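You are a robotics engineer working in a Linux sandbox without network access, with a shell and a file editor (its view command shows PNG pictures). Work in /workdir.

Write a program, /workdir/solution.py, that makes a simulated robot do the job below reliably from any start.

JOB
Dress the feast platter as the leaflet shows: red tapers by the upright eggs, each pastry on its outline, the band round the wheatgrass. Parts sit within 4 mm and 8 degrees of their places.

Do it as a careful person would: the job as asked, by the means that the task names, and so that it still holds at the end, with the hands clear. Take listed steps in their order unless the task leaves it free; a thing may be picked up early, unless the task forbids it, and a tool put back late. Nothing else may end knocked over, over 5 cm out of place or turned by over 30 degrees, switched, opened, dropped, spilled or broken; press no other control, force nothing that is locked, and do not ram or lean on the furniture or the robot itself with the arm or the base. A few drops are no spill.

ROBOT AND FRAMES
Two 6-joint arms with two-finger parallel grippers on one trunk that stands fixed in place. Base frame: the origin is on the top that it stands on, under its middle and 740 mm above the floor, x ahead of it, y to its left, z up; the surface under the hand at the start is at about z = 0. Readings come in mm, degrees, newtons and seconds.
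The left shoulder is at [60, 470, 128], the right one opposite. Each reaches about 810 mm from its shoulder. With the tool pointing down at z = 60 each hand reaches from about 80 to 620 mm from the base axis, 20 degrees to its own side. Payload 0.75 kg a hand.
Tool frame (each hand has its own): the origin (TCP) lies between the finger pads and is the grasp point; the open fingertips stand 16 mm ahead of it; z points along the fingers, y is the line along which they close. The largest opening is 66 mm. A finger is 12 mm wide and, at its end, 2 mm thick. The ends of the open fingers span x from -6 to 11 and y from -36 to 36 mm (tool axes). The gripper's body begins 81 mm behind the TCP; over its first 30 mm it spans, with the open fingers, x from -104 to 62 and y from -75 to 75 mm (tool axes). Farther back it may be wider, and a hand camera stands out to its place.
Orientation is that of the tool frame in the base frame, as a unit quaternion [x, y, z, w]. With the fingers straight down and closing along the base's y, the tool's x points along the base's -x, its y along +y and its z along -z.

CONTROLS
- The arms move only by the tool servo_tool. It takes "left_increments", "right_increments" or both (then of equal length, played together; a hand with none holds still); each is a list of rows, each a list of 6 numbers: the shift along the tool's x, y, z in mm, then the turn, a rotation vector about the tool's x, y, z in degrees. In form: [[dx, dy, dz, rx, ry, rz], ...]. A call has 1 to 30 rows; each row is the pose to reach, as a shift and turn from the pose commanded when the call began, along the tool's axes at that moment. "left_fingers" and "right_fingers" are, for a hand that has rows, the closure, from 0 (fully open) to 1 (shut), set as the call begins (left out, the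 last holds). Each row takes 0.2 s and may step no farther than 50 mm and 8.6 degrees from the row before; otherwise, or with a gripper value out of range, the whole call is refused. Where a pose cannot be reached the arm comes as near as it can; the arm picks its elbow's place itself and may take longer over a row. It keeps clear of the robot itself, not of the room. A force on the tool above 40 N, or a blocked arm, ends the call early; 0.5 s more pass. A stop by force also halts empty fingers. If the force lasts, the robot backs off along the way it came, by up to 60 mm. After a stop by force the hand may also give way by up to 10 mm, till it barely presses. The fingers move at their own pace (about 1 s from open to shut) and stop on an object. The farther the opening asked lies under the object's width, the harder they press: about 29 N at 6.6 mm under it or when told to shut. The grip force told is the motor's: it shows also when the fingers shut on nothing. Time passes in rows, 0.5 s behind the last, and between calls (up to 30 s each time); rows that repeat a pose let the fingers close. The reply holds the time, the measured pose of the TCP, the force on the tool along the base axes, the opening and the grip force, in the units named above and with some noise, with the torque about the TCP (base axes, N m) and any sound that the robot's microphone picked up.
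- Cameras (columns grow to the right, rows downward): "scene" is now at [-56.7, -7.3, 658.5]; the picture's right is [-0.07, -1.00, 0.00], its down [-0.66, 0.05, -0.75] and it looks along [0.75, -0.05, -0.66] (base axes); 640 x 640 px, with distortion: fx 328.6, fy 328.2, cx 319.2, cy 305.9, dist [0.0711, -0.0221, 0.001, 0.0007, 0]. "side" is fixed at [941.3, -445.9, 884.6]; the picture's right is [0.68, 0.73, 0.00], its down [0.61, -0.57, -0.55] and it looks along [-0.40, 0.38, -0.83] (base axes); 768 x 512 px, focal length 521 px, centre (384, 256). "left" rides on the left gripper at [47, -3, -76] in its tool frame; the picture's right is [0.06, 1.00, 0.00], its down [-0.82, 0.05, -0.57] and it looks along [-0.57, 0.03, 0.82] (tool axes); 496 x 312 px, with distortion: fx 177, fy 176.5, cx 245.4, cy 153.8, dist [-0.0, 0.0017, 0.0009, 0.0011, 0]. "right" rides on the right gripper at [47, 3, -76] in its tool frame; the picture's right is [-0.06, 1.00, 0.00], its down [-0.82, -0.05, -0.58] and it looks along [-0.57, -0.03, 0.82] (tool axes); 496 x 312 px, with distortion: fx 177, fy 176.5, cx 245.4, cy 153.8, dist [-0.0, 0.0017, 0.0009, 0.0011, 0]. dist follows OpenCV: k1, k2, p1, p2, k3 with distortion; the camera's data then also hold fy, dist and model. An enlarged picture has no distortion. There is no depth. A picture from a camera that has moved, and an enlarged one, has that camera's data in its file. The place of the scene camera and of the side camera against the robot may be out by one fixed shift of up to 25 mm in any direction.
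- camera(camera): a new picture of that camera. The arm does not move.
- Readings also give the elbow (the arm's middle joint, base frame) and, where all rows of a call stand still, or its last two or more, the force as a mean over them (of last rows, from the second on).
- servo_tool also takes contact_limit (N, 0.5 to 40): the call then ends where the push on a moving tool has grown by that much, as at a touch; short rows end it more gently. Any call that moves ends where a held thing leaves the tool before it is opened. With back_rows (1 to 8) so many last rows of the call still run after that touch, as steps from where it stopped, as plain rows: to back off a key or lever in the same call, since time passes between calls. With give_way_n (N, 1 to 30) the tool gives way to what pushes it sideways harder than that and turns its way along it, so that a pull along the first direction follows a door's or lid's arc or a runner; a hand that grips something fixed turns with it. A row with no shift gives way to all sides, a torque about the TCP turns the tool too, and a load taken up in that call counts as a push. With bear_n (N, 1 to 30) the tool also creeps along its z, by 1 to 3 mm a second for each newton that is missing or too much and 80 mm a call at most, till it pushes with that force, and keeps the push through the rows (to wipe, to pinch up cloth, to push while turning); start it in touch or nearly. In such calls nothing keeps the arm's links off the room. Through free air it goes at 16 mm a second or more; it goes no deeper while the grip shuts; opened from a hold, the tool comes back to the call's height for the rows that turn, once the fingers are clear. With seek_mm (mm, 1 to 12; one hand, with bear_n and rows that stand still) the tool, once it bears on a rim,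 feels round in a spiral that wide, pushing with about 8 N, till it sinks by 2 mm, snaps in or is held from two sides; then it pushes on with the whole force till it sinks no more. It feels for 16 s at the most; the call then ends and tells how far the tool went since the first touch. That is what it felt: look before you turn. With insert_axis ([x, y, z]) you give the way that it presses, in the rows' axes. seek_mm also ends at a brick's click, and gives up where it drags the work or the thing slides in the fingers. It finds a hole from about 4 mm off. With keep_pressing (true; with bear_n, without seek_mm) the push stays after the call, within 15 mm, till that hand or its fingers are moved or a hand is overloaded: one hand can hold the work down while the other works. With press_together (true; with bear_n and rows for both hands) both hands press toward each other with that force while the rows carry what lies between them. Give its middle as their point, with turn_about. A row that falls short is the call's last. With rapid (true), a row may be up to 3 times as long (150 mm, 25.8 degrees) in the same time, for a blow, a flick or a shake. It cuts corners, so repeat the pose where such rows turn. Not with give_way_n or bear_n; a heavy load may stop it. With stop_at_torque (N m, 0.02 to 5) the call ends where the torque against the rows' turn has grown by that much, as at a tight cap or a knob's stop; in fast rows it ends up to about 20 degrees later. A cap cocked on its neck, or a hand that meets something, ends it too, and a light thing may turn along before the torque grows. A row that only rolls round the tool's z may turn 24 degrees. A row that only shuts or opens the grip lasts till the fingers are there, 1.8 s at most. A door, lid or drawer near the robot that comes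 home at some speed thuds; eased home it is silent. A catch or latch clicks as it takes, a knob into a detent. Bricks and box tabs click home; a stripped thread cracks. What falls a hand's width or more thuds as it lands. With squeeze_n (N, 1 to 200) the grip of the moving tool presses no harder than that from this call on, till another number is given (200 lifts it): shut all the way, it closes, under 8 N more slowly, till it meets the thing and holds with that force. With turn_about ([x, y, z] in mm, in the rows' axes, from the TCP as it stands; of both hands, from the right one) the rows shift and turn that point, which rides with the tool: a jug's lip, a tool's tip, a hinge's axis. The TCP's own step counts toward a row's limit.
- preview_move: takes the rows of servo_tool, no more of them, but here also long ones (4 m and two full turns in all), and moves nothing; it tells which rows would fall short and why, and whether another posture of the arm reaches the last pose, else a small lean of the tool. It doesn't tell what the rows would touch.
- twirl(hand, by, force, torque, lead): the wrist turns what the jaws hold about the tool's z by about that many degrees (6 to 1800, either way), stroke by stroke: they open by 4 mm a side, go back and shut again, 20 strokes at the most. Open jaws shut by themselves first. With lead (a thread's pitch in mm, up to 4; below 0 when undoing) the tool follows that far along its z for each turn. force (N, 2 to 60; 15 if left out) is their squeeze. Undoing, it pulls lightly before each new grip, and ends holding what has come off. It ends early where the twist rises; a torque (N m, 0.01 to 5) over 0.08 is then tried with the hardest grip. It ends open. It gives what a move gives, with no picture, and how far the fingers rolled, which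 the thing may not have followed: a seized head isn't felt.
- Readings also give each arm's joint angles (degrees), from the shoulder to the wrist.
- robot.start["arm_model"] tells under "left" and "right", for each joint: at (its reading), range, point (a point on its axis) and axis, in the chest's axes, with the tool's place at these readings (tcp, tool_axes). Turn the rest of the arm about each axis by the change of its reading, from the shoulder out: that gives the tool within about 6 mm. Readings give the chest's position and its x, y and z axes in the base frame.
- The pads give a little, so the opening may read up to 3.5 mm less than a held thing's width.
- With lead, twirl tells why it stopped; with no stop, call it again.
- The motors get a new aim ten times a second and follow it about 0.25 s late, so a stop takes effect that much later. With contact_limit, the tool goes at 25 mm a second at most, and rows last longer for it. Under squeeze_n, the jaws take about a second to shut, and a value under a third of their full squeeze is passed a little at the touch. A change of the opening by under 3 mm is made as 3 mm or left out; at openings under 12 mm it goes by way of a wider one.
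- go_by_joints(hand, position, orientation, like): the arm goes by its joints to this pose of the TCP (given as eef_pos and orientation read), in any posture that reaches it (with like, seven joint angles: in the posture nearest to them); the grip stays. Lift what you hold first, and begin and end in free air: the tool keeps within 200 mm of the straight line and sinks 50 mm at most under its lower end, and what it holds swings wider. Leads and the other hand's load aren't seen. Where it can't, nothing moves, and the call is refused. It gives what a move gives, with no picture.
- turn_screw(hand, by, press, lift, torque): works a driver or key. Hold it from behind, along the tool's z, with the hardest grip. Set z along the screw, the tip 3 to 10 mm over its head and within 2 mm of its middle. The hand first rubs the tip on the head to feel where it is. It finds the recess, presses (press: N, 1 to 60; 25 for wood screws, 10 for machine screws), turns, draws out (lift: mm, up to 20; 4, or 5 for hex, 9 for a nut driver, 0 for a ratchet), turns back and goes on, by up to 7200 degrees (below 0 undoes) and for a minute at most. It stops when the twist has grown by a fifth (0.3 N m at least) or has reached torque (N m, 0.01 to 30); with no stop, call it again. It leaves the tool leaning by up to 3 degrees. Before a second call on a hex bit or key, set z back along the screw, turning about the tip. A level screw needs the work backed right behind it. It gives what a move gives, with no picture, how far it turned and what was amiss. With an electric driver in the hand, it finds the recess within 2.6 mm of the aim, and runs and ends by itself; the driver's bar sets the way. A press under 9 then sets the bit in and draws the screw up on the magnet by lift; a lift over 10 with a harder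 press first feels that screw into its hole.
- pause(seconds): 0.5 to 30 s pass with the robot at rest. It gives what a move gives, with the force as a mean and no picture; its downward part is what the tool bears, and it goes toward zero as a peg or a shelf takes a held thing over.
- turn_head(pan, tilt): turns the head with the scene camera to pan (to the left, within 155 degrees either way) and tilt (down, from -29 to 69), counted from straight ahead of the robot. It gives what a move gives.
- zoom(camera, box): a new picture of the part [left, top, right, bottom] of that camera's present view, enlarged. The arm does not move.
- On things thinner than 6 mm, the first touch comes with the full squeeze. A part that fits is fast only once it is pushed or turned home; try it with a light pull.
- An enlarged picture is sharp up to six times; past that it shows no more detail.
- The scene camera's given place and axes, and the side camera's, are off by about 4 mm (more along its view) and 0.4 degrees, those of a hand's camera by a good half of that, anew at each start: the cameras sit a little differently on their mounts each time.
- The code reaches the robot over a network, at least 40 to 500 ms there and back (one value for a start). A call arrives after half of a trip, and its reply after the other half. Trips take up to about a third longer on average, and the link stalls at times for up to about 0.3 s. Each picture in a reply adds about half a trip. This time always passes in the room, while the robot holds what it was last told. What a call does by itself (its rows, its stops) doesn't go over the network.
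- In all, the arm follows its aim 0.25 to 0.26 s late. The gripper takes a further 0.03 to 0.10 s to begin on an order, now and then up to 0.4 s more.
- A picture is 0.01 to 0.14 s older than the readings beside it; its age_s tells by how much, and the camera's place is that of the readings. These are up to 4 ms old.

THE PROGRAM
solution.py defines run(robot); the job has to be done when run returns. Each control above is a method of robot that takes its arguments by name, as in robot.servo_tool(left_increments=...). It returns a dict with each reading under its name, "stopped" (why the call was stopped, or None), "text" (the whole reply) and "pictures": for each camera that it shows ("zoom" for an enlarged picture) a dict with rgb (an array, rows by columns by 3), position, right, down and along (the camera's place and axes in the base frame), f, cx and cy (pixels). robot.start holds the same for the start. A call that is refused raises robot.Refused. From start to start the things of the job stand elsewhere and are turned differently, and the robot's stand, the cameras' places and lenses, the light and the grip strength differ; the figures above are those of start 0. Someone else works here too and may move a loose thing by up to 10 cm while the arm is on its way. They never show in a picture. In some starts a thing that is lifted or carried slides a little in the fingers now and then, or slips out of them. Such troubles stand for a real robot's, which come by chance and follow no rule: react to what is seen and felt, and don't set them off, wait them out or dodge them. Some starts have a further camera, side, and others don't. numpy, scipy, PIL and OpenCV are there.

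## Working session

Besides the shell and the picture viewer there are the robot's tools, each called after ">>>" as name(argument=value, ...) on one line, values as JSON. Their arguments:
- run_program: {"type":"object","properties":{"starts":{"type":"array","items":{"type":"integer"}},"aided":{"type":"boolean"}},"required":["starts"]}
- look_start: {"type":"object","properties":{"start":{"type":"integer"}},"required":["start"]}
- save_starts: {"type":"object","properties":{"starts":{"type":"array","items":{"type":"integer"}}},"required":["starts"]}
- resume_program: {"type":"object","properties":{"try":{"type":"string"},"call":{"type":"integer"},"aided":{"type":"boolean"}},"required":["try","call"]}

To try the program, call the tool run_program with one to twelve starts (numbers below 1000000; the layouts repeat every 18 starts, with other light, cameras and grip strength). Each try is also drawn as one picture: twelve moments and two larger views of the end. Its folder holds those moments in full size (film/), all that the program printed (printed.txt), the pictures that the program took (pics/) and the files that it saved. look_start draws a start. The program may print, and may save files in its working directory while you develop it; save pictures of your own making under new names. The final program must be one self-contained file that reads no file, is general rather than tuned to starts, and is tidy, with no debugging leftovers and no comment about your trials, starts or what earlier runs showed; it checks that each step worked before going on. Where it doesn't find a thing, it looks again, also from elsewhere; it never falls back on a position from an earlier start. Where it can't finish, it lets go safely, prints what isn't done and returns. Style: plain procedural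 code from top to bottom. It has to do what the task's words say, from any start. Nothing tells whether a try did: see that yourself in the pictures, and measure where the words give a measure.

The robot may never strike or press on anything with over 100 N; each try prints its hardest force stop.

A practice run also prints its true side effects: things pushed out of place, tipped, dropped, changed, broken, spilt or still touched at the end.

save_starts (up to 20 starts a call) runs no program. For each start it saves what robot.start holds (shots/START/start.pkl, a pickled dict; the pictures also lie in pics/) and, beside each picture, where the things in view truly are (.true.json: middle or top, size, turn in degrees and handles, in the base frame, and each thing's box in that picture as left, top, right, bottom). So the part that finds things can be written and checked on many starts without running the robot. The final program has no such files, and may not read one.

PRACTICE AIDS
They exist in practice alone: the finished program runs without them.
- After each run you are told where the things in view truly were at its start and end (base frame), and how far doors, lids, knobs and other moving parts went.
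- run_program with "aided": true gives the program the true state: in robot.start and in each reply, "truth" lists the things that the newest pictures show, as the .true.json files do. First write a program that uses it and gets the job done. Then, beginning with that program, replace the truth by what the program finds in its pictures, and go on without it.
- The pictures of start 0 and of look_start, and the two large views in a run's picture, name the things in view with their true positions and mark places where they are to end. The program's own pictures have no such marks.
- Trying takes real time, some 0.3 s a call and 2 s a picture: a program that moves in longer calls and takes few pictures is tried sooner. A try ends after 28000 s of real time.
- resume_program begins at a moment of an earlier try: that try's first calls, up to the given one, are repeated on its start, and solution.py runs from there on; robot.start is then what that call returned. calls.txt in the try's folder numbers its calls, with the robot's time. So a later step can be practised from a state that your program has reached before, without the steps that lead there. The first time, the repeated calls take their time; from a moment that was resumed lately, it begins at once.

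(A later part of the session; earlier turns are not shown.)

```bash
cd /workdir; cat src/p4_move.py src/p5_calib.py src/p6_plan.py
```

```text
# ---------------------------------------------------------------- keeping clear

def faces(corners):
    return np.unique(ConvexHull(corners).equations.round(3), axis=0)


PAD = np.array([3.0, 0, 12])
FINGER = np.vstack([box(xs, ys, [z]) for z, xs, ys in (
    (16, (-2, 9), (0, 2.5)), (-20, (-15, 17), (3.3, 18.5)), (-50, (-27, 29), (6, 27.5)), (-81, (-24, 24), (6, 29)))])
BODY = [box((-38, 32), (-75, 75), (-104, -80)), box((-114, -38), (-23, 23), (-141, -91)),
        box((32, 62), (-14, 14), (-94, -71)), box((-42, 26), (-30, 30), (-225, -104))]
FINGER_FACES, BODY_FACES = faces(FINGER), [faces(part) for part in BODY]
FOREARM_FACES = faces(box((-42, 42), (-42, 42), (-35, 335)))
FINGER_EDGES = np.vstack([FINGER[:4] + (FINGER[4:8] - FINGER[:4]) * t for t in np.linspace(0, 1, 7)] + [FINGER[8:]])


def depth(points, planes):
    """Distance from a convex body, below nought inside it."""
    return np.max(points @ planes[:, :3].T + planes[:, 3], -1)


def gripper_bodies(pose, gap):
    return ([FINGER_FACES @ inv(pose @ np.diag([1, side, 1, 1]) @ shift(y=gap / 2)) for side in (1, -1)]
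            + [planes @ inv(pose) for planes in BODY_FACES])


def arm_bodies(camera):
    """Faces of the parts of the arms that may be in this camera's way."""
    if camera != "scene":
        return gripper_bodies(tool(camera), ARM[camera]["gap"])[:2]
    bodies = []
    for hand in HANDS:
        elbow = ARM[hand]["base"] @ links(hand, ARM[hand]["q"] + ARM[hand]["offsets"])[2]
        bodies += gripper_bodies(tool(hand), ARM[hand]["gap"]) + [FOREARM_FACES @ inv(elbow)]
    return bodies


def near(balls, points, reach):
    low, high = points.min(0) - reach, points.max(0) + reach
    return balls[np.all((balls[:, :3] + balls[:, 3:] > low) & (balls[:, :3] - balls[:, 3:] < high), 1)]


def hand_room(pose, opening, balls):
    """Least distance from the gripper to the balls, and its least height above the ground."""
    local = (balls[:, :3] - pose[:3, 3]) @ pose[:3, :3]
    close = (np.abs(local[:, 1]) < 100 + balls[:, 3]) & (np.abs(local[:, 0] + 25) < 115 + balls[:, 3])
    local, radius = local[close], balls[close, 3]
    low = local[:, 2] > -105 - radius
    folded = np.c_[local[low, 0], np.abs(local[low, 1]) - opening / 2, local[low, 2]]
    room = np.min(depth(folded, FINGER_FACES) - radius[low], initial=25)
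    high = local[:, 2] < -45 + radius
    for planes in BODY_FACES:
        room = np.min(depth(local[high], planes) - radius[high] - 2, initial=room)
    edge = FINGER_EDGES + [0, opening / 2, 0]
    points = apply(pose, np.vstack([edge, edge * [1, -1, 1], *BODY]))
    return room, np.min(points[:, 2] - ground(points, 3))


def arm_room(hand, q, balls):
    """Least distance from the upper arm, elbow and forearm to the balls."""
    parts = [ARM[hand]["base"] @ part for part in links(hand, q + ARM[hand]["offsets"])]
    spine = np.vstack([apply(parts[1], [[0, 0, z] for z in (180, 240, 300)]),
                       apply(parts[2], [[0, 0, z] for z in range(0, 301, 30)])])
    balls = near(balls, spine, 70)
    return np.min(norm(spine[:, None] - balls[:, :3], axis=-1) - balls[:, 3] - 45, initial=25)


def load_room(pose, load, balls):
    """Least distance from a carried thing, given as balls in the tool frame, to the balls and the ground."""
    centres = apply(pose, load[:, :3])
    balls = near(balls, centres, 25 + load[:, 3].max())
    gaps = norm(centres[:, None] - balls[:, :3], axis=-1) - balls[:, 3] - load[:, 3:]
    return min(np.min(gaps, initial=25), np.min(centres[:, 2] - load[:, 3] - ground(centres, 8)))


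def room_at(hand, q, opening, balls, load=None):
    pose = tool_at(hand, q)
    room = min(*hand_room(pose, opening, balls), arm_room(hand, q, balls) + 6)
    return room if load is None else min(room, load_room(pose, load, balls))


def within_reach(hand, pose):
    """The pose, drawn towards the shoulder as far as needed to keep the elbow bent."""
    for _ in range(60):
        q = joints_for(hand, pose)
        if min(q[2], q[2] + ARM[hand]["offsets"][2]) > JOINT_LOW[2] - 2:
            break
        wrist = pose[:3, 3] - HAND_LENGTH * pose[:3, 2] - SHOULDER[hand]
        pose = frame(-2 * unit(wrist * [1, 1, 0])) @ pose
    return pose


def lifted(hand, pose, height):
    return within_reach(hand, shift(z=max(0.0, height - pose[2, 3])) @ pose)


def swing(hand, start, end, height, pace):
    """Postures of an eased move by the joints, the tool kept at or above the height."""
    a, b = joints_for(hand, start), joints_for(hand, end)
    steps = tool_at(hand, a + (b - a) * np.linspace(0, 1, 9)[:, None])
    steps = np.array([to_row(inv(p) @ q) for p, q in zip(steps, steps[1:])])
    count = 1 + int(11 * max(norm(steps[:, :3], axis=1).max() / pace, norm(steps[:, 3:], axis=1).max() / 7.5))
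    shares = np.arange(1, count + 1) / count
    path = []
    for share in shares - 0.06 * np.sin(2 * np.pi * shares):
        plain = a + (b - a) * share
        raised = joints_for(hand, lifted(hand, tool_at(hand, plain), height))
        path.append(allowed(raised if np.abs(raised - plain).max() < 40 else plain))
    return path


def route(hand, goal, opening, balls, load):
    """Up, across and down to the goal, no higher than needed; nothing where no way is clear."""
    start, pace = tool(hand), 40 if load is None else 30
    ends = min(room_at(hand, q, opening, balls, load) for q in (ARM[hand]["q"], joints_for(hand, goal)))
    heights = np.arange(min(start[2, 3], goal[2, 3]), 330, 12)
    for height, needed in sorted(itertools.product(heights, (12, 6)), key=lambda way: way[0] - 10 * way[1]):
        above, over = lifted(hand, start, height), lifted(hand, goal, height)
        rise = line(hand, start, above, 20) if height > start[2, 3] + 1 else []
        across = swing(hand, above, over, height, pace)
        sink = line(hand, over, goal, 15) if height > goal[2, 3] + 1 else []
        finer = [(a + b) / 2 for a, b in zip([ARM[hand]["q"], *rise][-1:] + across, across)] + across
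        if (all(room_at(hand, q, opening, balls, load) > needed for q in finer)
                and all(room_at(hand, q, opening, balls, load) > min(ends - 2, 4) for q in rise + sink)):
            return rise + rise[-1:] + across + across[-1:] * bool(sink) + sink
    return None


def travel(robot, hand, goal, opening=None, must=True):
    """Take the hand, with what it holds, to the goal by a clear way."""
    arm = ARM[hand]
    options = {} if opening is None else {hand + "_fingers": closure(opening)}
    for _ in range(3):
        held = arm["held"]
        load = None if held is None else placed_balls(held["kind"], held["in_hand"])
        path = route(hand, goal, max(arm["gap"], opening or 0), obstacles(), load)
        if path is None:
            break
        stopped = drive(robot, {hand: path}, **options)
        if not stopped:
            return True
        if held is not None and not holding(hand):
            raise Trouble(f"the {held['kind']} slipped out")
        anchor(robot, hand)
    if must:
        raise Trouble(f"the {hand} hand found no clear way")
    return False


# ---------------------------------------------------------------- calibrating the arms

PARK = {hand: pointing_down([260, -520 * SIDE[hand], 260]) for hand in HANDS}
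VIEWPOINTS = np.array([[-14, 28, 48, -29, 95, -64], [-7, -4, 110, 9, 34, -118], [-8, 22, 84, -39, 30, -70],
                       [-18, 39, 51, 38, 101, -30], [-35, 2, 114, 60, 53, -11], [-6, 22, 72, 10, 98, 16],
                       [-2, 22, 85, 46, 33, 74], [-13, 49, 36, 48, 80, 134], [-43, 11, 89, 41, 72, 156]], float)
ARM_DOUBT = np.r_[[3] * 6, 15, 15, 3, 0.6, 0.6, 0.6, 1.5, 1.5, 5, 0.25, 0.25, 0.25]


def take_stock(robot):
    for store in (ARM, LENS, WORLD):
        store.clear()
    for camera in ("scene",) + HANDS:
        LENS[camera] = dict(robot.start["pictures"][camera], gain=np.ones(3, np.float32))
    WORLD.update(scene=given_pose(LENS["scene"]), platter=shift(510, 0, FLOOR), things=[], boards=[], fixed=[],
                 failures=[], doubt=0)
    for hand in HANDS:
        ARM[hand] = dict(sent=reading_pose(robot.start, hand), held=None, lag=np.c_[np.zeros(6), -SAG, FRICTION],
                         lag_spread=np.tile(np.diag([0.1, 0.2, 0.1]) ** 2, (6, 1, 1)),
                         given_mount=inv(reading_pose(robot.start, hand)) @ given_pose(LENS[hand]))
        set_errors(hand, np.zeros(18))
    note(robot.start)


def set_errors(hand, errors):
    ARM[hand].update(offsets=errors[:6], mount=ARM[hand]["given_mount"] @ from_row(errors[12:]),
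                     base=frame(SHOULDER[hand]) @ from_row(errors[6:12]) @ frame(-SHOULDER[hand]))


def fit_arm(hand, sightings):
    """Fit joint offsets, base and camera mount to the platter poses seen; returns each sighting's misfit."""
    errors, trust = np.zeros(18), np.ones(len(sightings))

    def misfit(change):
        set_errors(hand, errors + change)
        return np.concatenate([root @ to_row(inv(seen) @ inv(tool_at(hand, q) @ ARM[hand]["mount"]) @ WORLD["platter"])
                               for q, seen, root in sightings])

    for turn_of_fit in range(7):
        error, slope = jacobian(misfit, 18)
        sizes = norm(error.reshape(-1, 6), axis=1)
        if turn_of_fit > 2:
            trust = 1 / (1 + (sizes / 4) ** 2)
        weight = np.repeat(trust, 6)
        errors = errors - np.linalg.solve(slope.T @ (slope * weight[:, None]) + np.diag(ARM_DOUBT ** -2.0),
                                          slope.T @ (weight * error) + errors / ARM_DOUBT ** 2)
    set_errors(hand, errors)
    return sizes


def sight_platter(robot, hand, first):
    """The platter's pose in the hand camera, or nothing where too little of it shows."""
    platter = WORLD["platter"]
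    view = look(robot, hand, around(platter[:3, 3], 220 if first else 175))
    yaw = heading(platter[:3, 0])
    guesses = [platter, search_platter(view, platter[:3, 3], 75, yaw + np.arange(-12, 13, 2))]
    fits = [fit_marks(view, guess, [20, 20, 20, 5, 5, 5], (16, 12, 8, 6, 4, 3, 2)) for guess in guesses]
    seen, information, count = max(fits, key=lambda fit: fit[2])
    if count < 120:
        return []
    if first:
        balance(hand, view, seen)
    spread = 9 * inv(information) + np.diag([0.15] * 3 + [0.04] * 3) ** 2
    return [(view["q"], inv(view["pose"]) @ seen, np.linalg.cholesky(inv(spread)).T)]


def calibrate(robot, hand):
    """Look at the platter from many postures to learn where this hand truly is."""
    for _ in range(3):
        sightings, before = [], WORLD["platter"]
        facing = SIDE[hand] * heading(before[:3, 3] - SHOULDER[hand])
        for viewpoint in VIEWPOINTS:
            q = viewpoint + [min(facing, 52), 0, 0, 0, 0, 0] - ARM[hand]["offsets"]
            if travel(robot, hand, tool_at(hand, q), must=False):
                sightings += sight_platter(robot, hand, not sightings)
            if sightings:
                sizes = fit_arm(hand, sightings)
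        travel(robot, hand, PARK[hand])
        find_platter(robot)
        if sightings and np.sum(sizes < 4) >= 5 and norm(to_row(inv(before) @ WORLD["platter"])) < 1.5:
            return
    raise Trouble(f"the {hand} arm could not be calibrated")


# ---------------------------------------------------------------- choosing grips

def grip(point, yaw=0.0, pitch=0.0, roll=0.0):
    """A tool pose in a thing's own frame, with the pads about the point."""
    return frame(point) @ turn("z", yaw) @ turn("x", roll) @ turn("y", 180 + pitch) @ frame(-PAD)


def low_grip(x, tips, yaw, pitch, roll=0.0):
    """A grip on a flat thing that keeps the fingertips so high above its base."""
    dip = np.abs([np.cos(np.radians(pitch)), *np.sin(np.radians([pitch, roll]))]) @ [4, 6, 22]
    return grip((x, 0, tips + dip), yaw, pitch, roll)


def pastry_grips(x, yaws, skews, wall):
    """Square, low grips are best; others reach a pastry that lies awkwardly. Above its wall it slopes away."""
    grips = []
    for tips, roll in itertools.product((4.2, 8.5), (0, -5, 5, -10, 10)):
        beyond = tips + 0.77 * abs(roll) - wall
        grips += [(low_grip(x, tips, yaw + skew, pitch, roll),
                   (skew / 22) ** 2 + (roll / 9) ** 2 + (tips > 5) + 2 * ramp(beyond, -3, 1))
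                  for yaw, skew, pitch in itertools.product(yaws, skews, range(-56, 57, 8)) if beyond < 1]
    return grips


def handling(grips, symmetry, squeeze, heights):
    """Grips with their costs, the turns that leave the thing looking the same, and the squeeze in newtons.

    The heights over its place are those at which it is carried, lined up and let go.
    """
    return dict(grips=np.array([pose for pose, _ in grips]), costs=np.array([cost for _, cost in grips], float),
                spins=turn("z", np.arange(0, 360, symmetry)), squeeze=squeeze, rise=heights[0], stops=heights[1:])


TAPER_HANDLING = handling([(grip((0, 0, z), 0, pitch), z / 60 - 0.7) for z in (42, 56, 70)
                           for pitch in range(-100, 101, 10)], 15, 9, (58, 22, 4))
HANDLING = {
    "pot": handling([(grip((0, 0, 24), 0, pitch), 0) for pitch in range(-100, 101, 5)], 15, 9, (88, 12, 3.5)),
    "band": handling([(low_grip(0, 3.8, 0, pitch), 0) for pitch in range(-50, 51, 5)], 15, 3, (80, 69, 2.5)),
    "red taper": TAPER_HANDLING,
    "yellow taper": TAPER_HANDLING,
    "egg": handling([(grip((0, 0, 25.5), 0, pitch, roll), abs(roll) / 40) for roll in (0, -25, 25, -50, 50)
                     for pitch in range(-160, 161, 20 if roll else 5)], 15, 7, (45, 16, 3)),
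    "pakhlava": handling(pastry_grips(0, (-31, 31), (0, -14, 14, -28, 28), 17), 180, 3, (35, 9, 1.5)),
    "shekerbura": handling(pastry_grips(2.8, (-90, 90), (0, -15, 15, -30, 30, -45, 45), 11.5), 360, 3, (35, 9, 1.5)),
}
EXTRA_MOVE = 3.0


def awkwardness(hand, kind, tools, floor):
    """A cost for each tool pose, from its lean and from how near the joints come to their limits."""
    lean = angle_between(tools[..., :3, 2], [0, 0, -1])
    half = KINDS[kind]["width"] / 2
    corners = np.vstack([box((-2, 9), (-half, half), [16]), *BODY[:3]])
    possible = lean < 63
    possible[possible] = (tools[possible][:, 2, :3] @ corners.T).min(1) + tools[possible][:, 2, 3] > floor - 1
    margin = np.minimum(*[joint_margin(hand, joints_for(hand, shift(z=z) @ tools[possible]))
                          for z in (0, HANDLING[kind]["rise"])])
    cost = np.full(lean.shape, np.inf)
    cost[possible] = np.where(margin > 0, (lean[possible] / 35) ** 2 + 1.5 * ramp(margin, 10, 0) ** 2, np.inf)
    return cost


def crowding(hand, kind, pose, tool_pose, balls, slack=0.0):
    """A cost for how tight it is round the fingers and how much they hide, and the opening that suits best."""
    own = placed_balls(kind, pose) - [0, 0, 0, slack]
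    close = np.vstack([near(balls, apply(tool_pose, [PAD, [0, 0, -140]]), 135), own])
    swept = np.vstack([close - [0, 0, z, 0] for z in (0, 9, 20, 35)])
    cost, best = np.inf, 66.0
    for opening in np.unique(np.minimum(KINDS[kind]["width"] + np.array([8, 13, 19, 30]), 66)):
        room, height = hand_room(tool_pose, opening, swept)
        if room > 0.5 and height > 0.5:
            cost, best = min((cost, best), (5 * ramp(room, 6 + slack, 0.5) ** 2 + 4 * ramp(height, 4, 0.5) ** 2, opening))
    if arm_room(hand, joints_for(hand, tool_pose), balls) < 3:
        return np.inf, best
    covered = behind(WORLD["scene"][:3, 3], own[:, :3], gripper_bodies(tool_pose, KINDS[kind]["width"]))
    return cost + (3 if kind == "pot" else 0.8) * covered.mean() ** 2, best


def ease(hand, kind, pose, balls):
    """The cost of the best way to hold a thing that is at this pose."""
    way = HANDLING[kind]
    tools = pose @ way["spins"] @ way["grips"][:, None]
    cost = awkwardness(hand, kind, tools, ground(pose[:3, 3], -20)) + way["costs"][:, None]
    best = np.inf
    for k in np.argsort(cost, axis=None)[:60]:
        if cost.flat[k] + 0.3 < best:
            best = min(best, cost.flat[k] + crowding(hand, kind, pose, tools.reshape(-1, 4, 4)[k], balls)[0])
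    return best


def free_spots(hand, kind, balls):
    """Resting poses on clear flat ground in easy reach, where a thing can be put down and taken anew."""
    x, y = np.meshgrid(np.arange(390.0, 660, 15), SHOULDER[hand][1] + SIDE[hand] * np.arange(-100.0, 300, 15))
    spots = np.c_[x.ravel(), y.ravel(), np.zeros(x.size)]
    under = ground(spots[:, None] + circle(KINDS[kind]["radius"] + 8, 0, 16))
    spots = spots[(np.ptp(under, axis=1) == 0) & (under[:, 0] != FLOOR)]
    room = np.array([np.min(norm(balls[:, :2] - spot[:2], axis=1) - balls[:, 3]) for spot in spots]) - KINDS[kind]["radius"]
    poses = []
    for distance in (400, 520):
        merit = np.minimum(room, 45) - 0.2 * np.abs(norm((spots - SHOULDER[hand])[:, :2], axis=1) - distance)
        if room[np.argmax(merit)] > 0:
            poses += [resting(kind, frame(spots[np.argmax(merit)] - middle_of(kind, way) * [1, 1, 0]) @ way)
                      for way in attitudes(kind, kind != "band")]
    return poses


def plan_move(hand, thing, goals):
    """The first move of the easiest way to one of the goals, by way of up to two free spots.

    Gives the tool's pose and opening for taking the thing, unless it is held, and for putting it down.
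    """
    kind, held, balls = thing["kind"], ARM[hand]["held"] is thing, obstacles(thing)
    grips, extra = HANDLING[kind]["grips"], HANDLING[kind]["costs"]
    if held:
        grips, extra = np.concatenate([grips, [inv(thing["in_hand"])]]), np.r_[extra, 0]
    poses = [thing["pose"], *goals, *free_spots(hand, kind, balls)]
    holds = HANDLING[kind]["spins"] @ grips[:, None]
    cost = np.array([awkwardness(hand, kind, pose @ holds, ground(pose[:3, 3], -20)) for pose in poses])
    for k in range(1 + held * len(goals)):
        cost[k] += np.abs(joints_for(hand, poses[k] @ holds) - ARM[hand]["q"]).max(-1) / 200
    cost += np.random.default_rng(len(WORLD["failures"])).random(cost.shape[:2] + (1,)) * WORLD["doubt"]
    openings = {}
    if held:
        cost[0] = np.inf
        cost[0, -1, 0], openings[0, len(grips) - 1, 0] = 0, None
    arrived = np.where([0 < k <= len(goals) for k in range(len(poses))], 0, np.inf)
    least = cost.min(2)
    for _ in range(1500):
        to_go = [arrived]
        for _ in range(2):
            onward = np.min(least + to_go[-1][:, None], 0) + extra
            to_go.append(np.r_[np.inf, np.minimum(arrived, np.min(least + onward, 1) + EXTRA_MOVE)[1:]])
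        chain, state = [], 0
        while arrived[state] > 0:
            total = least[state] + extra + least + to_go.pop()[:, None]
            after, g = np.unravel_index(np.argmin(total), total.shape)
            if total[after, g] == np.inf:
                return None
            chain += [(s, g, np.argmin(cost[s, g])) for s in (state, after)]
            state = after
        unchecked = [step for step in chain if step not in openings]
        if not unchecked:
            take, put = (poses[s] @ holds[g, m] for s, g, m in chain[:2])
            return dict(take=take, put=put, goal=poses[chain[1][0]], final=len(chain) == 2,
                        opening=openings[chain[0]], release=openings[chain[1]],
                        cost=[(round(cost[c], 1), extra[c[1]]) for c in chain])
        for s, g, m in unchecked:
            penalty, openings[s, g, m] = crowding(hand, kind, poses[s], poses[s] @ holds[g, m], balls,
                                                  2.5 * (held and g == len(grips) - 1))
            cost[s, g, m] += penalty
            least[s, g] = cost[s, g].min()
    return None


# ---------------------------------------------------------------- the leaflet's design

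STEPS = (("pot",), ("band",), ("red taper", "yellow taper"), ("egg",), ("pakhlava",), ("shekerbura",))
PATIENCE = 8
SLOTS = {kind: [turn("z", angle) @ shift(radius, 0, height) for angle in angles] for kind, radius, height, angles in (
    ("pot", 0, 0, [0]), ("band", 0, SEATS["band", "pot"][0], [0]), ("red taper", 65, 0, range(60, 360, 120)),
    ("yellow taper", 65, 0, range(0, 360, 120)), ("egg", 122, SEATS["egg", "ring"][0], range(60, 360, 120)),
    ("pakhlava", 122, 0, range(30, 360, 60)), ("shekerbura", 122, 0, range(0, 360, 120)))}


def twin(kind, goal, pose):
    """Of the poses that look the same as the goal, the one nearest to the pose."""
    between = (inv(goal) @ pose)[:2, :2]
    yaw = np.degrees(np.arctan2(between[1, 0] - between[0, 1], between[0, 0] + between[1, 1]))
    return goal @ turn("z", yaw - (wrap(yaw, 360 / len(HANDLING[kind]["spins"])) if kind in PASTRIES else 0))


def misplacement(kind, pose, goal):
    """How many mm and degrees a thing is from the goal."""
    goal = twin(kind, goal, pose)
    return norm(middle_of(kind, pose) - middle_of(kind, goal)), norm(to_row(inv(goal) @ pose)[3:])


def fills(thing, slot):
    distance, angle = misplacement(thing["kind"], thing["pose"], WORLD["platter"] @ slot)
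    return distance < (3 if thing["kind"] in PASTRIES else 4) and angle < 6


def in_place(thing):
    return any(fills(thing, slot) for slot in SLOTS[thing["kind"]])


def open_slots(kinds):
    return [(kind, slot) for kind in kinds for slot in SLOTS[kind]
            if not any(thing["kind"] == kind and fills(thing, slot) for thing in WORLD["things"])]


def next_step():
    """The kinds of the first step that is neither done nor given up."""
    return next((kinds for kinds in STEPS if open_slots(kinds) and WORLD["failures"].count(kinds) < PATIENCE), ())
```

```bash
cd /workdir; cat src/p7_act.py; cat dev/hook_log.py; cat dev/lib.py; cat dev/ed.py; cat dev/brief.sh dev/seg.sh dev/ctx.sh
```

```text
# ---------------------------------------------------------------- taking and putting down

def holding(hand):
    return ARM[hand]["gap"] > 0.45 * KINDS[ARM[hand]["held"]["kind"]]["width"]


def glide(robot, goals, pace=10):
    """Move one or both hands in a straight line."""
    stopped = drive(robot, {hand: line(hand, tool(hand), goal, pace) for hand, goal in goals.items()})
    if stopped:
        raise Trouble(f"a move was stopped: {stopped}")


def planned(hand, thing, slots):
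    goals = [WORLD["platter"] @ slot for slot in slots] or free_spots(hand, thing["kind"], obstacles(thing))
    move = plan_move(hand, thing, goals)
    if move is None:
        raise Trouble(f"no way was found to move the {thing['kind']}")
    return move


def check_held(robot, hand, measure=True):
    """Whether the thing is held as it was; trouble where it is gone."""
    if not holding(hand):
        raise Trouble(f"the {ARM[hand]['held']['kind']} is not in the hand")
    return not has_slid(robot, hand, measure)


def take(robot, hand, thing, slots):
    """Look at the thing from close by, grip it and lift it; it is left where it proves to be in place."""
    kind, way = thing["kind"], HANDLING[thing["kind"]]
    move = planned(hand, thing, slots)
    travel(robot, hand, shift(z=way["rise"]) @ move["take"], move["opening"])
    if not inspect(robot, hand, thing):
        raise Trouble(f"the {kind} is no longer where it was")
    if in_place(thing):
        return
    move = planned(hand, thing, slots)
    travel(robot, hand, shift(z=way["rise"]) @ move["take"], move["opening"])
    for height, tolerance in ((max(22, way["rise"] - 55), 1.5), (0, 1.0)):
        glide(robot, {hand: shift(z=height) @ move["take"]})
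        settle(robot, hand, shift(z=height) @ move["take"], PAD, tolerance, 1.3 * tolerance)
    fingers(robot, {hand: 0}, way["squeeze"], rows=8)
    off_centre = apply(inv(tool(hand)) @ move["take"], PAD)[1]
    thing["in_hand"], ARM[hand]["held"] = shift(y=-off_centre) @ inv(tool(hand)) @ thing["pose"], thing
    if not holding(hand):
        raise Trouble(f"the fingers missed the {kind}")
    glide(robot, {hand: shift(z=way["rise"]) @ move["take"]}, 8)
    check_held(robot, hand)


def lower(robot, hand, goal, height, expected):
    """Bring the held thing to a height over the goal; returns whether it got there unmoved in the fingers."""
    thing = ARM[hand]["held"]
    sideways, tries = (1.3, 6) if height > 5 else (2.0, 2)
    target = shift(z=height) @ twin(thing["kind"], goal, thing["pose"]) @ inv(thing["in_hand"])
    change = to_row(inv(shift(z=height) @ expected) @ target)
    if norm(change[:3]) > 9 or norm(change[3:]) > 9 or joint_margin(hand, joints_for(hand, target)) < -4:
        return False
    glide(robot, {hand: target}, 7)
    off = settle(robot, hand, target, thing["in_hand"][:3, 3], 0.6 * sideways, 1.6, tries)
    if norm(off) > 9:
        raise Trouble(f"something is in the way of the {thing['kind']}")
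    return check_held(robot, hand, False) and norm(off[:2]) < sideways and abs(off[2]) < 3


def put(robot, hand, slots):
    """Put the held thing in one of the slots, or on a free spot from where it can be taken better."""
    thing = ARM[hand]["held"]
    way = HANDLING[thing["kind"]]
    for _ in range(4):
        move, before = planned(hand, thing, slots), WORLD["platter"]
        travel(robot, hand, shift(z=way["rise"]) @ move["put"])
        find_platter(robot)
        goal = WORLD["platter"] @ inv(before) @ move["goal"] if on_platter(move["goal"]) else move["goal"]
        check_held(robot, hand)
        if all(lower(robot, hand, goal, height, move["put"]) for height in way["stops"]):
            break
    else:
        raise Trouble(f"the {thing['kind']} could not be lined up")
    fingers(robot, {hand: max(move["release"], ARM[hand]["gap"] + 6)})
    thing["pose"], ARM[hand]["held"] = resting(thing["kind"], thing["pose"]), None
    glide(robot, {hand: within_reach(hand, shift(z=way["rise"]) @ tool(hand))})


# ---------------------------------------------------------------- turning the platter

RIM_OPENING, RIM_BACK = 16, shift(z=-28)
RIM_WAYS = list(itertools.product(range(0, 360, 8), (28, 14, 0), (-90, 90)))
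RIM_GRIPS = np.array([turn("z", angle) @ shift(165.3, 0, 8) @ turn("y", lean) @ grip((0, 0, 0), yaw)
                      for angle, lean, yaw in RIM_WAYS])


def rim_holds(hand, poses):
    """Where this hand can pinch the rim and follow it through the platter's poses: cost, bearing and grip."""
    things = [thing for thing in scenery() if thing["kind"] != "platter"]
    scenes = [np.vstack([placed_balls(thing["kind"], pose @ inv(poses[0]) @ thing["pose"] if on_platter(thing["pose"])
                                      else thing["pose"]) for thing in things]) for pose in poses]
    q = joints_for(hand, poses[:, None] @ RIM_GRIPS)
    margin = np.minimum(joint_margin(hand, q), joint_margin(hand, joints_for(hand, poses[:, None] @ RIM_GRIPS @ RIM_BACK)))
    holds = []
    for k in np.nonzero((margin.min(0) > 1) & (np.abs(np.diff(q, axis=0)).max((0, 2)) < 40))[0]:
        room, height = np.min([hand_room(pose @ RIM_GRIPS[k], RIM_OPENING, balls) for pose, balls in zip(poses, scenes)], 0)
        if room > 4 and height > 2 and min(arm_room(hand, *step) for step in zip(q[:, k], scenes)) > 8:
            cost = ramp(room, 12, 4) + ramp(margin[:, k].min(), 10, 0) + (28 - RIM_WAYS[k][1]) / 40
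            holds.append((cost, RIM_WAYS[k][0], RIM_GRIPS[k]))
    return holds


def turned(angle, shares):
    """The platter's poses as it is turned and, where the way is free, eased back towards its own spot."""
    way = WORLD["home"][:3, 3] - WORLD["platter"][:3, 3]
    way *= min(1, 30 / max(norm(way), 1))
    for thing in WORLD["things"]:
        balls = placed_balls(thing["kind"], thing["pose"])
        if not on_platter(thing["pose"]) and np.min(
                norm((balls[:, :3] - WORLD["platter"][:3, 3] - way)[:, :2], axis=1) - balls[:, 3]) < 172:
            way *= 0
    return frame(np.outer(shares, way)) @ WORLD["platter"] @ turn("z", angle * shares)


def plan_stroke(angle):
    """The first of as few equal strokes as will turn the platter by the angle, and each hand's grip for it."""
    for count in range(1 + int(abs(angle) // 95), 12):
        poses = turned(angle / count, np.linspace(0, 1, 9))
        pairs = [(left[0] + right[0] + ramp((right[1] - left[1]) % 360, 140, 95), left[2], right[2])
                 for left, right in itertools.product(*[rim_holds(hand, poses) for hand in HANDS])
                 if 95 < (right[1] - left[1]) % 360 < 220]
        if pairs:
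            return angle / count, dict(zip(HANDS, min(pairs, key=lambda pair: pair[0])[1:]))
    raise Trouble("the platter's rim cannot be held")


def stroke(robot, angle, grips):
    """Pinch the rim with both hands, turn the platter about its middle and let go."""
    before = WORLD["platter"]
    for hand in HANDS if angle > 0 else HANDS[::-1]:
        travel(robot, hand, before @ grips[hand] @ RIM_BACK, RIM_OPENING)
    find_platter(robot)
    start = WORLD["platter"]
    if norm(to_row(inv(before) @ start)) > 4:
        return 0.0
    glide(robot, {hand: start @ grips[hand] for hand in HANDS}, 7)
    for hand in HANDS:
        settle(robot, hand, start @ grips[hand], PAD, 1.2, 1.5)
    fingers(robot, dict.fromkeys(HANDS, 0), 15)
    shares = np.linspace(0, 1, 5 + int(abs(angle) / 3))[1:]
    poses = turned(angle, shares - 0.12 * np.sin(2 * np.pi * shares))
    stopped = drive(robot, {hand: list(joints_for(hand, poses @ grips[hand])) for hand in HANDS}, free=False)
    now, then = (np.array([apply(hold(hand), PAD) for hand in HANDS]) for hold in (tool, grips.get))
    pose = turn("z", heading(now[1] - now[0]) - heading(then[1] - then[0]))
    move_platter(shift(*(now.mean(0) - apply(pose, then.mean(0)))[:2], FLOOR) @ pose)
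    fingers(robot, dict.fromkeys(HANDS, RIM_OPENING))
    glide(robot, {hand: tool(hand) @ RIM_BACK for hand in HANDS})
    find_platter(robot)
    if stopped:
        raise Trouble(f"turning the platter was stopped: {stopped}")
    return wrap(heading(WORLD["platter"][:3, 0]) - heading(start[:3, 0]))


def turn_platter(robot, angle):
    for _ in range(7):
        if abs(angle) < 6:
            return
        angle -= stroke(robot, *plan_stroke(angle))
    raise Trouble("the platter did not turn")


# ---------------------------------------------------------------- the job

EASY = 2.4


def slot_costs(hand, slots, angle):
    """How awkward each slot would be with the platter turned by the angle."""
    now = WORLD["platter"]
    move_platter(now @ turn("z", angle))
    balls = obstacles(*[thing for thing in WORLD["things"] if on_platter(thing["pose"]) and not in_place(thing)])
    costs = np.array([ease(hand, kind, WORLD["platter"] @ slot, balls) for kind, slot in slots])
    move_platter(now)
    return costs


def best_turn(hand, slots):
    """The turn that brings the most slots within easy reach for the fewest strokes."""
    def merit(angle):
        costs = slot_costs(hand, slots, angle)
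        handy = costs[costs < EASY]
        return np.sum(EASY + 2 - handy) / (1 + abs(angle) / 120) - min(costs.min(), 99) / 100
    return max((angle for angle in range(-170, 181, 10) if abs(angle) > 15), key=merit)


def clear_platter(robot, thing):
    """Take a thing that lies astray on the platter to its place or off the platter, turning it within reach."""
    kind, hand = thing["kind"], KINDS[thing["kind"]]["hand"]
    lying = [(kind, inv(WORLD["platter"]) @ thing["pose"])]
    if not bring_round(robot, hand, lying, 3):
        slots = open_slots([kind] if kind in next_step() else [])
        transfer(robot, hand, thing, [slot for (_, slot), cost in zip(slots, slot_costs(hand, slots, 0)) if cost < EASY])


def bring_round(robot, hand, slots, allowance=0):
    """Turn the platter if none of the slots is handy and one can be made so; returns whether it was turned."""
    now = slot_costs(hand, slots, 0).min()
    angle = best_turn(hand, slots) if now > EASY + allowance else 0
    if angle and slot_costs(hand, slots, angle).min() < now - 0.5:
        turn_platter(robot, angle)
        return True
    return False


def transfer(robot, hand, thing, slots):
    take(robot, hand, thing, slots)
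    if ARM[hand]["held"] is not None:
        put(robot, hand, slots)


def advance(robot, kinds):
    """Put one more thing of these kinds in its place, or turn the platter so that one can be."""
    loose = [thing for thing in WORLD["things"] if not in_place(thing)]
    astray = [thing for thing in loose if on_platter(thing["pose"])]
    if astray and WORLD["doubt"] < 3:
        clear_platter(robot, astray[0])
        return
    choices = [(ease(hand, thing["kind"], thing["pose"], obstacles(thing)) + 20 * (hand != KINDS[kinds[0]]["hand"])
                + 2 * thing.get("tries", 0), hand, thing) for thing in loose if thing["kind"] in kinds for hand in HANDS]
    choices = sorted((choice for choice in choices if open_slots([choice[2]["kind"]])), key=lambda choice: choice[0])
    if not choices:
        raise Trouble(f"no {open_slots(kinds)[0][0]} was found")
    hand = choices[0][1]
    slots = open_slots({thing["kind"] for _, its_hand, thing in choices if its_hand == hand})
    if not bring_round(robot, hand, slots):
        costs = slot_costs(hand, slots, 0)
        kind = slots[np.argmin(costs)][0]
        thing = next(thing for _, its_hand, thing in choices if its_hand == hand and thing["kind"] == kind)
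        thing["tries"] = thing.get("tries", 0) + 1
        transfer(robot, hand, thing,
             [slot for (its, slot), cost in zip(slots, costs) if its == kind and cost <= max(EASY, costs.min())])
        thing["tries"] -= 1.5


def park(robot):
    for hand in HANDS:
        if norm(tool(hand)[:3, 3] - PARK[hand][:3, 3]) > 40:
            travel(robot, hand, PARK[hand])


def attempt(robot, action, *arguments):
    """Do something that may fail; returns whether it worked."""
    try:
        action(robot, *arguments)
        return True
    except (Trouble, robot.Refused) as trouble:
        print(f"Trouble: {trouble}")
        return False


def drop_low(robot, hand):
    """Let the held thing go from as low as it can be brought just here."""
    thing = ARM[hand]["held"]
    load, balls, pose = placed_balls(thing["kind"], thing["in_hand"]), obstacles(), tool(hand)
    while room_at(hand, joints_for(hand, shift(z=-2) @ pose), ARM[hand]["gap"], balls, load) > 1 and pose[2, 3] > 0:
        pose = shift(z=-2) @ pose
    glide(robot, {hand: pose})


def withdraw(robot, hand):
    """Open the hand and take it away, straight up where no clear way is found."""
    if norm(tool(hand)[:3, 3] - PARK[hand][:3, 3]) > 40:
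        fingers(robot, {hand: min(66, ARM[hand]["gap"] + 10)})
        if not travel(robot, hand, PARK[hand], must=False):
            glide(robot, {hand: lifted(hand, tool(hand), 230)})
            travel(robot, hand, PARK[hand])
    anchor(robot, hand)


def let_go(robot):
    """After trouble: set down what is held, open the hands and take them away."""
    for hand in HANDS:
        if ARM[hand]["held"] is not None:
            fingers(robot, {hand: 0})
            if holding(hand):
                attempt(robot, put, hand, [])
        if ARM[hand]["held"] is not None:
            if holding(hand):
                attempt(robot, drop_low, hand)
            forget(ARM[hand]["held"])
            ARM[hand]["held"] = None
        attempt(robot, withdraw, hand)


def prepare(robot):
    park(robot)
    for hand in HANDS:
        anchor(robot, hand)
    if "home" not in WORLD:
        level_world(robot)
        WORLD["home"] = WORLD["platter"]
    find_furniture(robot)
    for hand in HANDS:
        survey(robot, True)
        calibrate(robot, hand)


def off_home():
    return wrap(heading(WORLD["home"][:3, 0]) - heading(WORLD["platter"][:3, 0]))


def work(robot):
    """Look how things stand and do what comes next."""
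    park(robot)
    survey(robot, WORLD["doubt"] > 0)
    WORLD["step"] = next_step()
    if WORLD["step"]:
        advance(robot, WORLD["step"])
    elif abs(off_home()) > 6:
        turn_platter(robot, off_home())
    else:
        WORLD["finished"] = True


def run(robot):
    take_stock(robot)
    if not any(attempt(robot, prepare) for _ in range(3)):
        let_go(robot)
        print("Not done: nothing was put on the platter.")
        return
    WORLD.update(step=(), finished=False)
    for _ in range(90):
        if attempt(robot, work):
            WORLD["doubt"] = 0
        else:
            WORLD["doubt"] += 1
            WORLD["failures"].append(WORLD["step"])
            let_go(robot)
        if WORLD["finished"] or WORLD["failures"].count(()) == PATIENCE:
            break
    attempt(robot, park)
    undone = [f"a {kind} is not in its place" for kind, _ in open_slots(LOOSE)]
    undone += ["the platter is not turned back"] * int(abs(off_home()) > 10)
    print("Not done: " + "; ".join(undone) + "." if undone else "The platter is dressed.")

import pickle,time,functools,traceback
np.set_printoptions(precision=1,suppress=True,linewidth=200)
_S=dict(calls=0,pics=0,truth=None,off=np.zeros(3),force=0,t=0)
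_NAME={'wheatgrass pot':'pot','red band':'band','feast egg':'egg','saffron pakhlava':'pakhlava','red taper':'red taper','yellow taper':'yellow taper','copper feast platter':'platter'}
_W={}; _T0=time.time(); _MOVES=[]
_LOG=open('log.txt','w')
def log(*a): print('%4d/%3d %4.0fs'%(_S['calls'],_S['pics'],_S['t']),*a,file=_LOG,flush=True)
class _Robot:
    def __init__(s,r): s.r=r; s.start=r.start; s.Refused=r.Refused
    def __getattr__(s,n):
        def f(**k):
            if n=='servo_tool' and _S.get('dump'): pass
            t0=time.time(); rep=getattr(s.r,n)(**k); _W[n]=_W.get(n,0)+time.time()-t0; _S['calls']+=1; _S['pics']+=n=='zoom'
            if rep.get('truth'): _S['truth']=rep['truth']
            if 'time' in rep: _S['t']=rep['time']; _S['rep']={a:b for a,b in rep.items() if a not in('pictures','truth')}
            if rep.get('stopped'): log('STOPPED',rep['stopped'])
            _S['text']=rep.get('text','')
            if n=='servo_tool' and ('short' in _S['text'] or 'reach' in _S['text']): log('TEXT',_S['text'][:300])
            if 'heard' in rep.get('text','') or 'sound' in rep.get('text',''): log('SOUND',[l for l in rep['text'].split('\n') if 'heard' in l or 'sound' in l])
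            return rep
        return f
def _true(thing):
    if not _S['truth']: return ''
    c=[t for t in _S['truth'] if _NAME.get(t['name'],t['name'])==thing['kind']]
    m=middle_of(thing['kind'],thing['pose'])
    if not c: return ''
    t=min(c,key=lambda t:norm(np.array(t['centre'])+_S['off']-m)); e=m-np.array(t['centre'])-_S['off']
    return ' err %s tilt %.0f/%s'%(e,angle_between(thing['pose'][:3,2],[0,0,1]),t.get('tilt')) if norm(e)<40 else ''
def _wrap(name,after=None,before=None):
    f=globals()[name]
    def g(*a,**k):
        pre=before(*a,**k) if before else None
        r=f(*a,**k)
        if after: after(r,pre,*a,**k)
        return r
    globals()[name]=g
def _lv(r,pre,robot):
    if robot.start.get('truth'): _S['off']=np.r_[WORLD['platter'][:2,3]-robot.start['truth'][0]['centre'][:2],0]
    log('platter',WORLD['platter'][:2,3],'off',_S['off'])
_wrap('level_world',_lv)
_wrap('calibrate',lambda r,p,robot,h:log('calibrated',h,ARM[h]['offsets']))
def _lean(T): return angle_between(T[:3,2],[0,0,-1])
_wrap('plan_move',lambda r,p,h,t,g:log(' plan',t['kind'],t['pose'][:3,3],'None' if r is None else ('lean %.0f %.0f open %s %s final %d'%(_lean(r['take']),_lean(r['put']),r['opening'],r['release'],r['final']),np.array(r['cost']).T.round(1).tolist())))
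_wrap('inspect',lambda r,p,robot,h,t:log(' inspect',r,'change',to_row(inv(p)@t['pose']),_true(t)),lambda robot,h,t:t['pose'])
def _fh(r,p,robot,h,m):
    t=ARM[h]['held']; d=t['in_hand']@inv(p)
    log('  held','SLID' if r else '',_S.pop('seen',''),'gap %.1f'%ARM[h]['gap'],'moved',middle_of(t['kind'],t['in_hand'])-middle_of(t['kind'],p),to_row(d)[3:],_true(t))
_wrap('has_slid',_fh,lambda robot,h,m:(_S.pop('seen',0),ARM[h]['held']['in_hand'])[1])
_wrap('sight_held',lambda x,p,*a:_S.update(seen=_S.get('seen','')+' %s%.2f/%.1f'%(x['view']['camera'][0],x['agreement'],x['visible'])))
_wrap('fingers',lambda r,p,robot,g,*a,**k:log('  fingers',{h:(round(float(g[h]),1),ARM[h]['gap'],_S['rep'][h+'_finger_force']) for h in g}))
_wrap('settle',lambda r,p,robot,h,*a,**k:log('  settle',r,'n',_S['calls']-p,'F',np.array(_S['rep'][h+'_contact_force'])),lambda *a,**k:_S['calls'])
def _lo(r,p,robot,h,goal,height,exp):
    t=ARM[h]['held']; log('  lower',height,r,t['pose'][:3,3]-goal[:3,3]-[0,0,height],'%.1f deg'%misplacement(t['kind'],t['pose'],goal)[1])
_wrap('lower',_lo)
def _fp(r,p,robot,*a):
    d=to_row(inv(p)@WORLD['platter'])[[0,1,5]]
    if norm(d)>0.5: log('  platter moved',d)
_wrap('find_platter',_fp,lambda *a:WORLD['platter'])
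def _st(r,p,robot,a,g):
    log(' stroke %.0f got %.1f centre'%(a,r),WORLD['platter'][:2,3]-p[:2,3],[(round(heading(apply(p@g[h],PAD)-p[:3,3])%360),round(_lean(g[h]))) for h in HANDS])
_wrap('stroke',_st,lambda *a:WORLD['platter'])
def _sv(r,p,robot,*a):
    out=[]
    for t in WORLD['things']:
        if on_platter(t['pose']):
            d,a=min(misplacement(t['kind'],t['pose'],WORLD['platter']@s) for s in SLOTS[t['kind']]); out.append('%s %.1f/%.0f'%(t['kind'][:3],d,a))
    log('survey missing',{k:missing(k) for k in LOOSE if missing(k)},'|',' '.join(out))
    _snap()
_wrap('survey',_sv)
def _snap():
    def bare(t): return {k:v for k,v in t.items() if k not in('view','edges')}
    pickle.dump(dict(ARM={h:dict(ARM[h],held=None) for h in HANDS},WORLD=dict(WORLD,things=[bare(t) for t in WORLD['things']]),LENS={k:dict(v,rgb=np.zeros(v['rgb'].shape[:2]+(0,))) for k,v in LENS.items()},off=_S['off']),open('state%04d.pkl'%_S['calls'],'wb'))
_wrap('advance',None,lambda robot,k:log('ADVANCE',k))
def print(*a,_p=print,**k):
    _p(*a,**k)
    if not k: log('PRINT',*a)
def _pl(r,p,robot,poses,**k):
    for h in poses: _MOVES.append((_S['calls'],h,_S.get('in','')=='settle',len(poses[h]),*p[h],link_angles(h,ARM[h]['sent']),ARM[h]['q'],ARM[h]['lag'].copy(),ARM[h]['held'] is not None))
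_wrap('play',_pl,lambda robot,poses,**k:{h:(link_angles(h,ARM[h]['sent']),ARM[h]['q']) for h in poses})
_wrap('settle',lambda *a,**k:_S.update({'in':''}),lambda *a,**k:_S.update({'in':'settle'}))
_wrap('route',lambda r,p,h,g,o,b,load:load is not None and log('  route','None' if r is None else '%d rows top %.0f'%(len(r),max(tool_at(h,q)[2,3] for q in r))))
def _pack(v):
    v=dict(v); g=LENS[v['camera']]['gain']; v['gain']=g; v['png']=cv2.imencode('.png',np.uint8(np.clip(np.round(v.pop('image')/g),0,255)),[cv2.IMWRITE_PNG_COMPRESSION,1])[1]; return v
_VIEWS=[]
_wrap('look',lambda r,p,*a,**k:_VIEWS.append(r))
def _record(name):
    f=globals()[name]
    def g(robot,*a,**k):
        def bare(t): return {k:(_pack(v) if k=='view' else v) for k,v in t.items() if k!='edges' and (k!='view' or any(t is x for x in a))}
        idx=lambda t:None if t is None else [i for i,x in enumerate(WORLD['things']) if x is t][0]
        d=pickle.dumps(dict(ARM={h:dict(ARM[h],held=idx(ARM[h]['held'])) for h in HANDS},WORLD=dict(WORLD,things=[bare(t) for t in WORLD['things']]),args=[('thing',idx(x)) if isinstance(x,dict) else x for x in a],off=_S['off']))
        n=len(_VIEWS); c=_S['calls']
        try: return f(robot,*a,**k)
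        finally:
            pickle.dump(dict(state=d,views=[_pack(v) for v in _VIEWS[n:]],truth=_S['truth'],name=name),open('rec%04d_%s.pkl'%(c,name),'wb'))
            if name!='find_platter': _VIEWS.clear()
    globals()[name]=g
for _n in ('has_slid','inspect','survey','find_platter'): _record(_n)
_run=run
def run(robot):
    try: _run(_Robot(robot))
    except Exception: log(traceback.format_exc()); raise
    finally: log('END wall %.0f'%(time.time()-_T0),{k:round(v) for k,v in _W.items()}); pickle.dump(_MOVES,open('moves.pkl','wb')); pickle.dump(_S['truth'],open('truth.pkl','wb'))
import sys,pickle,time,glob,json,os; sys.path[:0]=['/workdir/dev','/workdir']
import numpy as np
SRC=''.join(open(f).read() for f in sorted(glob.glob('/workdir/src/p*.py')))
exec(compile(SRC,'SRC','exec'))
open('/tmp/SRC.py','w').write(SRC)
from base import unpack
from mont import mont
np.set_printoptions(precision=1,suppress=True,linewidth=190)
class R: pass
DATA={0:'006_start0',1:'006_start1',**{s:'009_start%d'%s for s in (3,5,6,7,8,9,11,13,15,17)}}
def view_of(v):
    v=dict(v); v['image']=cv2.imdecode(v['png'],1).astype(np.float32)*v['gain']
    if 'arms' not in v: v['arms']=[FINGER_FACES@inv(v['tool']@np.diag([1,k,1,1])@shift(y=33)) for k in (1,-1)] if 'tool' in v else []
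    return v
def refloor(views=()):
    for k,v in dict(failures=[],doubt=0,home=WORLD['platter']).items(): WORLD.setdefault(k,v)
    D=shift(z=FLOOR-WORLD['platter'][2,3])
    if D[2,3]==0: return
    WORLD['platter']=D@WORLD['platter']; WORLD['scene']=D@WORLD['scene']
    for h in HANDS: ARM[h]['base']=D@ARM[h]['base']
    for t in WORLD.get('things',[]):
        if on_platter(t['pose']): t['pose']=D@t['pose']
    for v in list(views)+[t['view'] for t in WORLD.get('things',[]) if 'view' in t]:
        v['pose']=D@v['pose']; v['arms']=[p@inv(D) for p in v['arms']]
        if 'tool' in v: v['tool']=D@v['tool']
def load(s):
    d=pickle.load(open('/workdir/runs/%s/data.pkl'%DATA[s],'rb'))
    for k,st in (('ARM',ARM),('WORLD',WORLD),('LENS',LENS)): st.clear(); st.update(d[k])
    d['scene']=[view_of(v) for v in d['scene']]; d['hand']=[(n,c,view_of(v)) for n,c,v in d['hand']]
    refloor(d['scene']+[x[2] for x in d['hand']])
    return d
def bgr(v,k=1): 
    im=np.uint8(np.clip(np.nan_to_num(v['image'] if isinstance(v,dict) else v),0,255))[...,::-1].copy()
    return im if k==1 else cv2.resize(im,None,fx=k,fy=k,interpolation=cv2.INTER_CUBIC)
def dots(im,px,k=1,col=(0,255,0),r=1):
    for p in np.asarray(px).reshape(-1,2):
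        if np.all(np.abs(p)<5000): cv2.circle(im,tuple(np.int32((p*k-.5)*16)),int(r*16),col,-1,cv2.LINE_AA,4)
    return im
def show(v,things,centre,half=45,size=300,edges=None):
    c=np.array(centre,float); sc=v['f']/norm(c-v['pose'][:3,3]); k=size/(2*half*sc); p0=project(v,c)-half*sc
    im=cv2.warpAffine(bgr(v),np.array([[k,0,(.5-p0[0])*k-.5],[0,k,(.5-p0[1])*k-.5]]),(size,size),flags=cv2.INTER_CUBIC)
    for t in things:
        for p in KINDS[t['kind']]['parts'] or [part(KINDS[t['kind']]['body'],None,40)]: dots(im,outline(v,t['pose'],p,p['count'])[1]-p0,k,(255,255,0),.9)
    if edges: dots(im,edges['pixels'][edges['strength']>.3]-p0,k,(0,255,0),.7)
    return im
def inview(v,c,m=20):
    p=project(v,np.array(c,float)); return np.all(p>m) and np.all(p<np.array(v['image'].shape[1::-1])-m) and apply(inv(v['pose']),c)[2]>30
def log(*a): pass
def furnish(d):
    global look
    keep=look; seq=iter([d['scene'][4],d['scene'][2],d['scene'][3]]*3); look=lambda *a,**k: next(seq)
    WORLD.update(fixed=[],things=[]); find_furniture(None); look=keep
    for h in HANDS: ARM[h]['held']=None
NAME={'wheatgrass pot':'pot','red band':'band','feast egg':'egg','saffron pakhlava':'pakhlava','red taper':'red taper','yellow taper':'yellow taper'}
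def replay(path):
    """restore the state of a recorded call; look() then serves its views"""
    global look
    r=pickle.load(open(path,'rb')); d=pickle.loads(r['state'])
    ARM.clear(); ARM.update(d['ARM']); WORLD.clear(); WORLD.update(d['WORLD'])
    for t in WORLD['things']:
        if 'view' in t: t['view']=view_of(t['view'])
    for h in HANDS:
        if ARM[h]['held'] is not None: ARM[h]['held']=WORLD['things'][ARM[h]['held']]
    r['args']=[WORLD['things'][a[1]] if isinstance(a,tuple) else a for a in d['args']]; r['off']=d['off']
    r['views']=[view_of(v) for v in r['views']]; refloor(r['views'])
    def look(robot,camera,points=None):
        c=[v for v in r['views'] if v['camera']==camera]
        if points is None or len(c)==1: return c[0]
        m=np.mean(points,0); return min(c,key=lambda v:norm(project(v,m)-np.array(v['image'].shape[1::-1])/2))
    return r
def truth_of(r,thing):
    c=[t for t in r['truth'] or [] if NAME.get(t['name'])==thing['kind']]; m=middle_of(thing['kind'],thing['pose'])
    return min(c,key=lambda t:norm(np.array(t['centre'])+r['off']-m)) if c else None
def sub(p,a,b):
    p='/workdir/'+p; s=open(p).read(); assert s.count(a)==1,(p,s.count(a),a); open(p,'w').write(s.replace(a,b))
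def between(p,a,b,new):
    p='/workdir/'+p; s=open(p).read(); i=s.index(a); j=s.index(b,i) if b else len(s); open(p,'w').write(s[:i]+new+s[j:])
#!/bin/sh
# brief.sh RUN : condensed log
grep -E "ADVANCE|stroke|PRINT|TEXT|SLID|STOPPED|SOUND|False|None$|END|final 0|lower .* (False)" /workdir/runs/$1/log.txt | cut -c1-170
#!/bin/sh
# seg.sh RUN FROM TO : log lines between two call numbers
awk -v a=$2 -v b=$3 '$1+0>=a && $1+0<=b' /workdir/runs/$1/log.txt | sed -E 's/(survey missing [^|]*)\|.*(.{70})$/\1|..\2/; s/ +/ /g; s/; the commanded pose is now the measured one//' | cut -c1-${4:-190}
#!/bin/sh
# ctx.sh RUN PATTERN BEFORE AFTER
grep -v -E "route|ADVANCE" /workdir/runs/$1/log.txt | grep -B$3 -A$4 -E "$2" | sed -E 's/(survey missing [^|]*)\|.*/\1/; s/ +/ /g; s/; the commanded pose is now the measured one//; s/stopped in row/row/' | cut -c1-170
```

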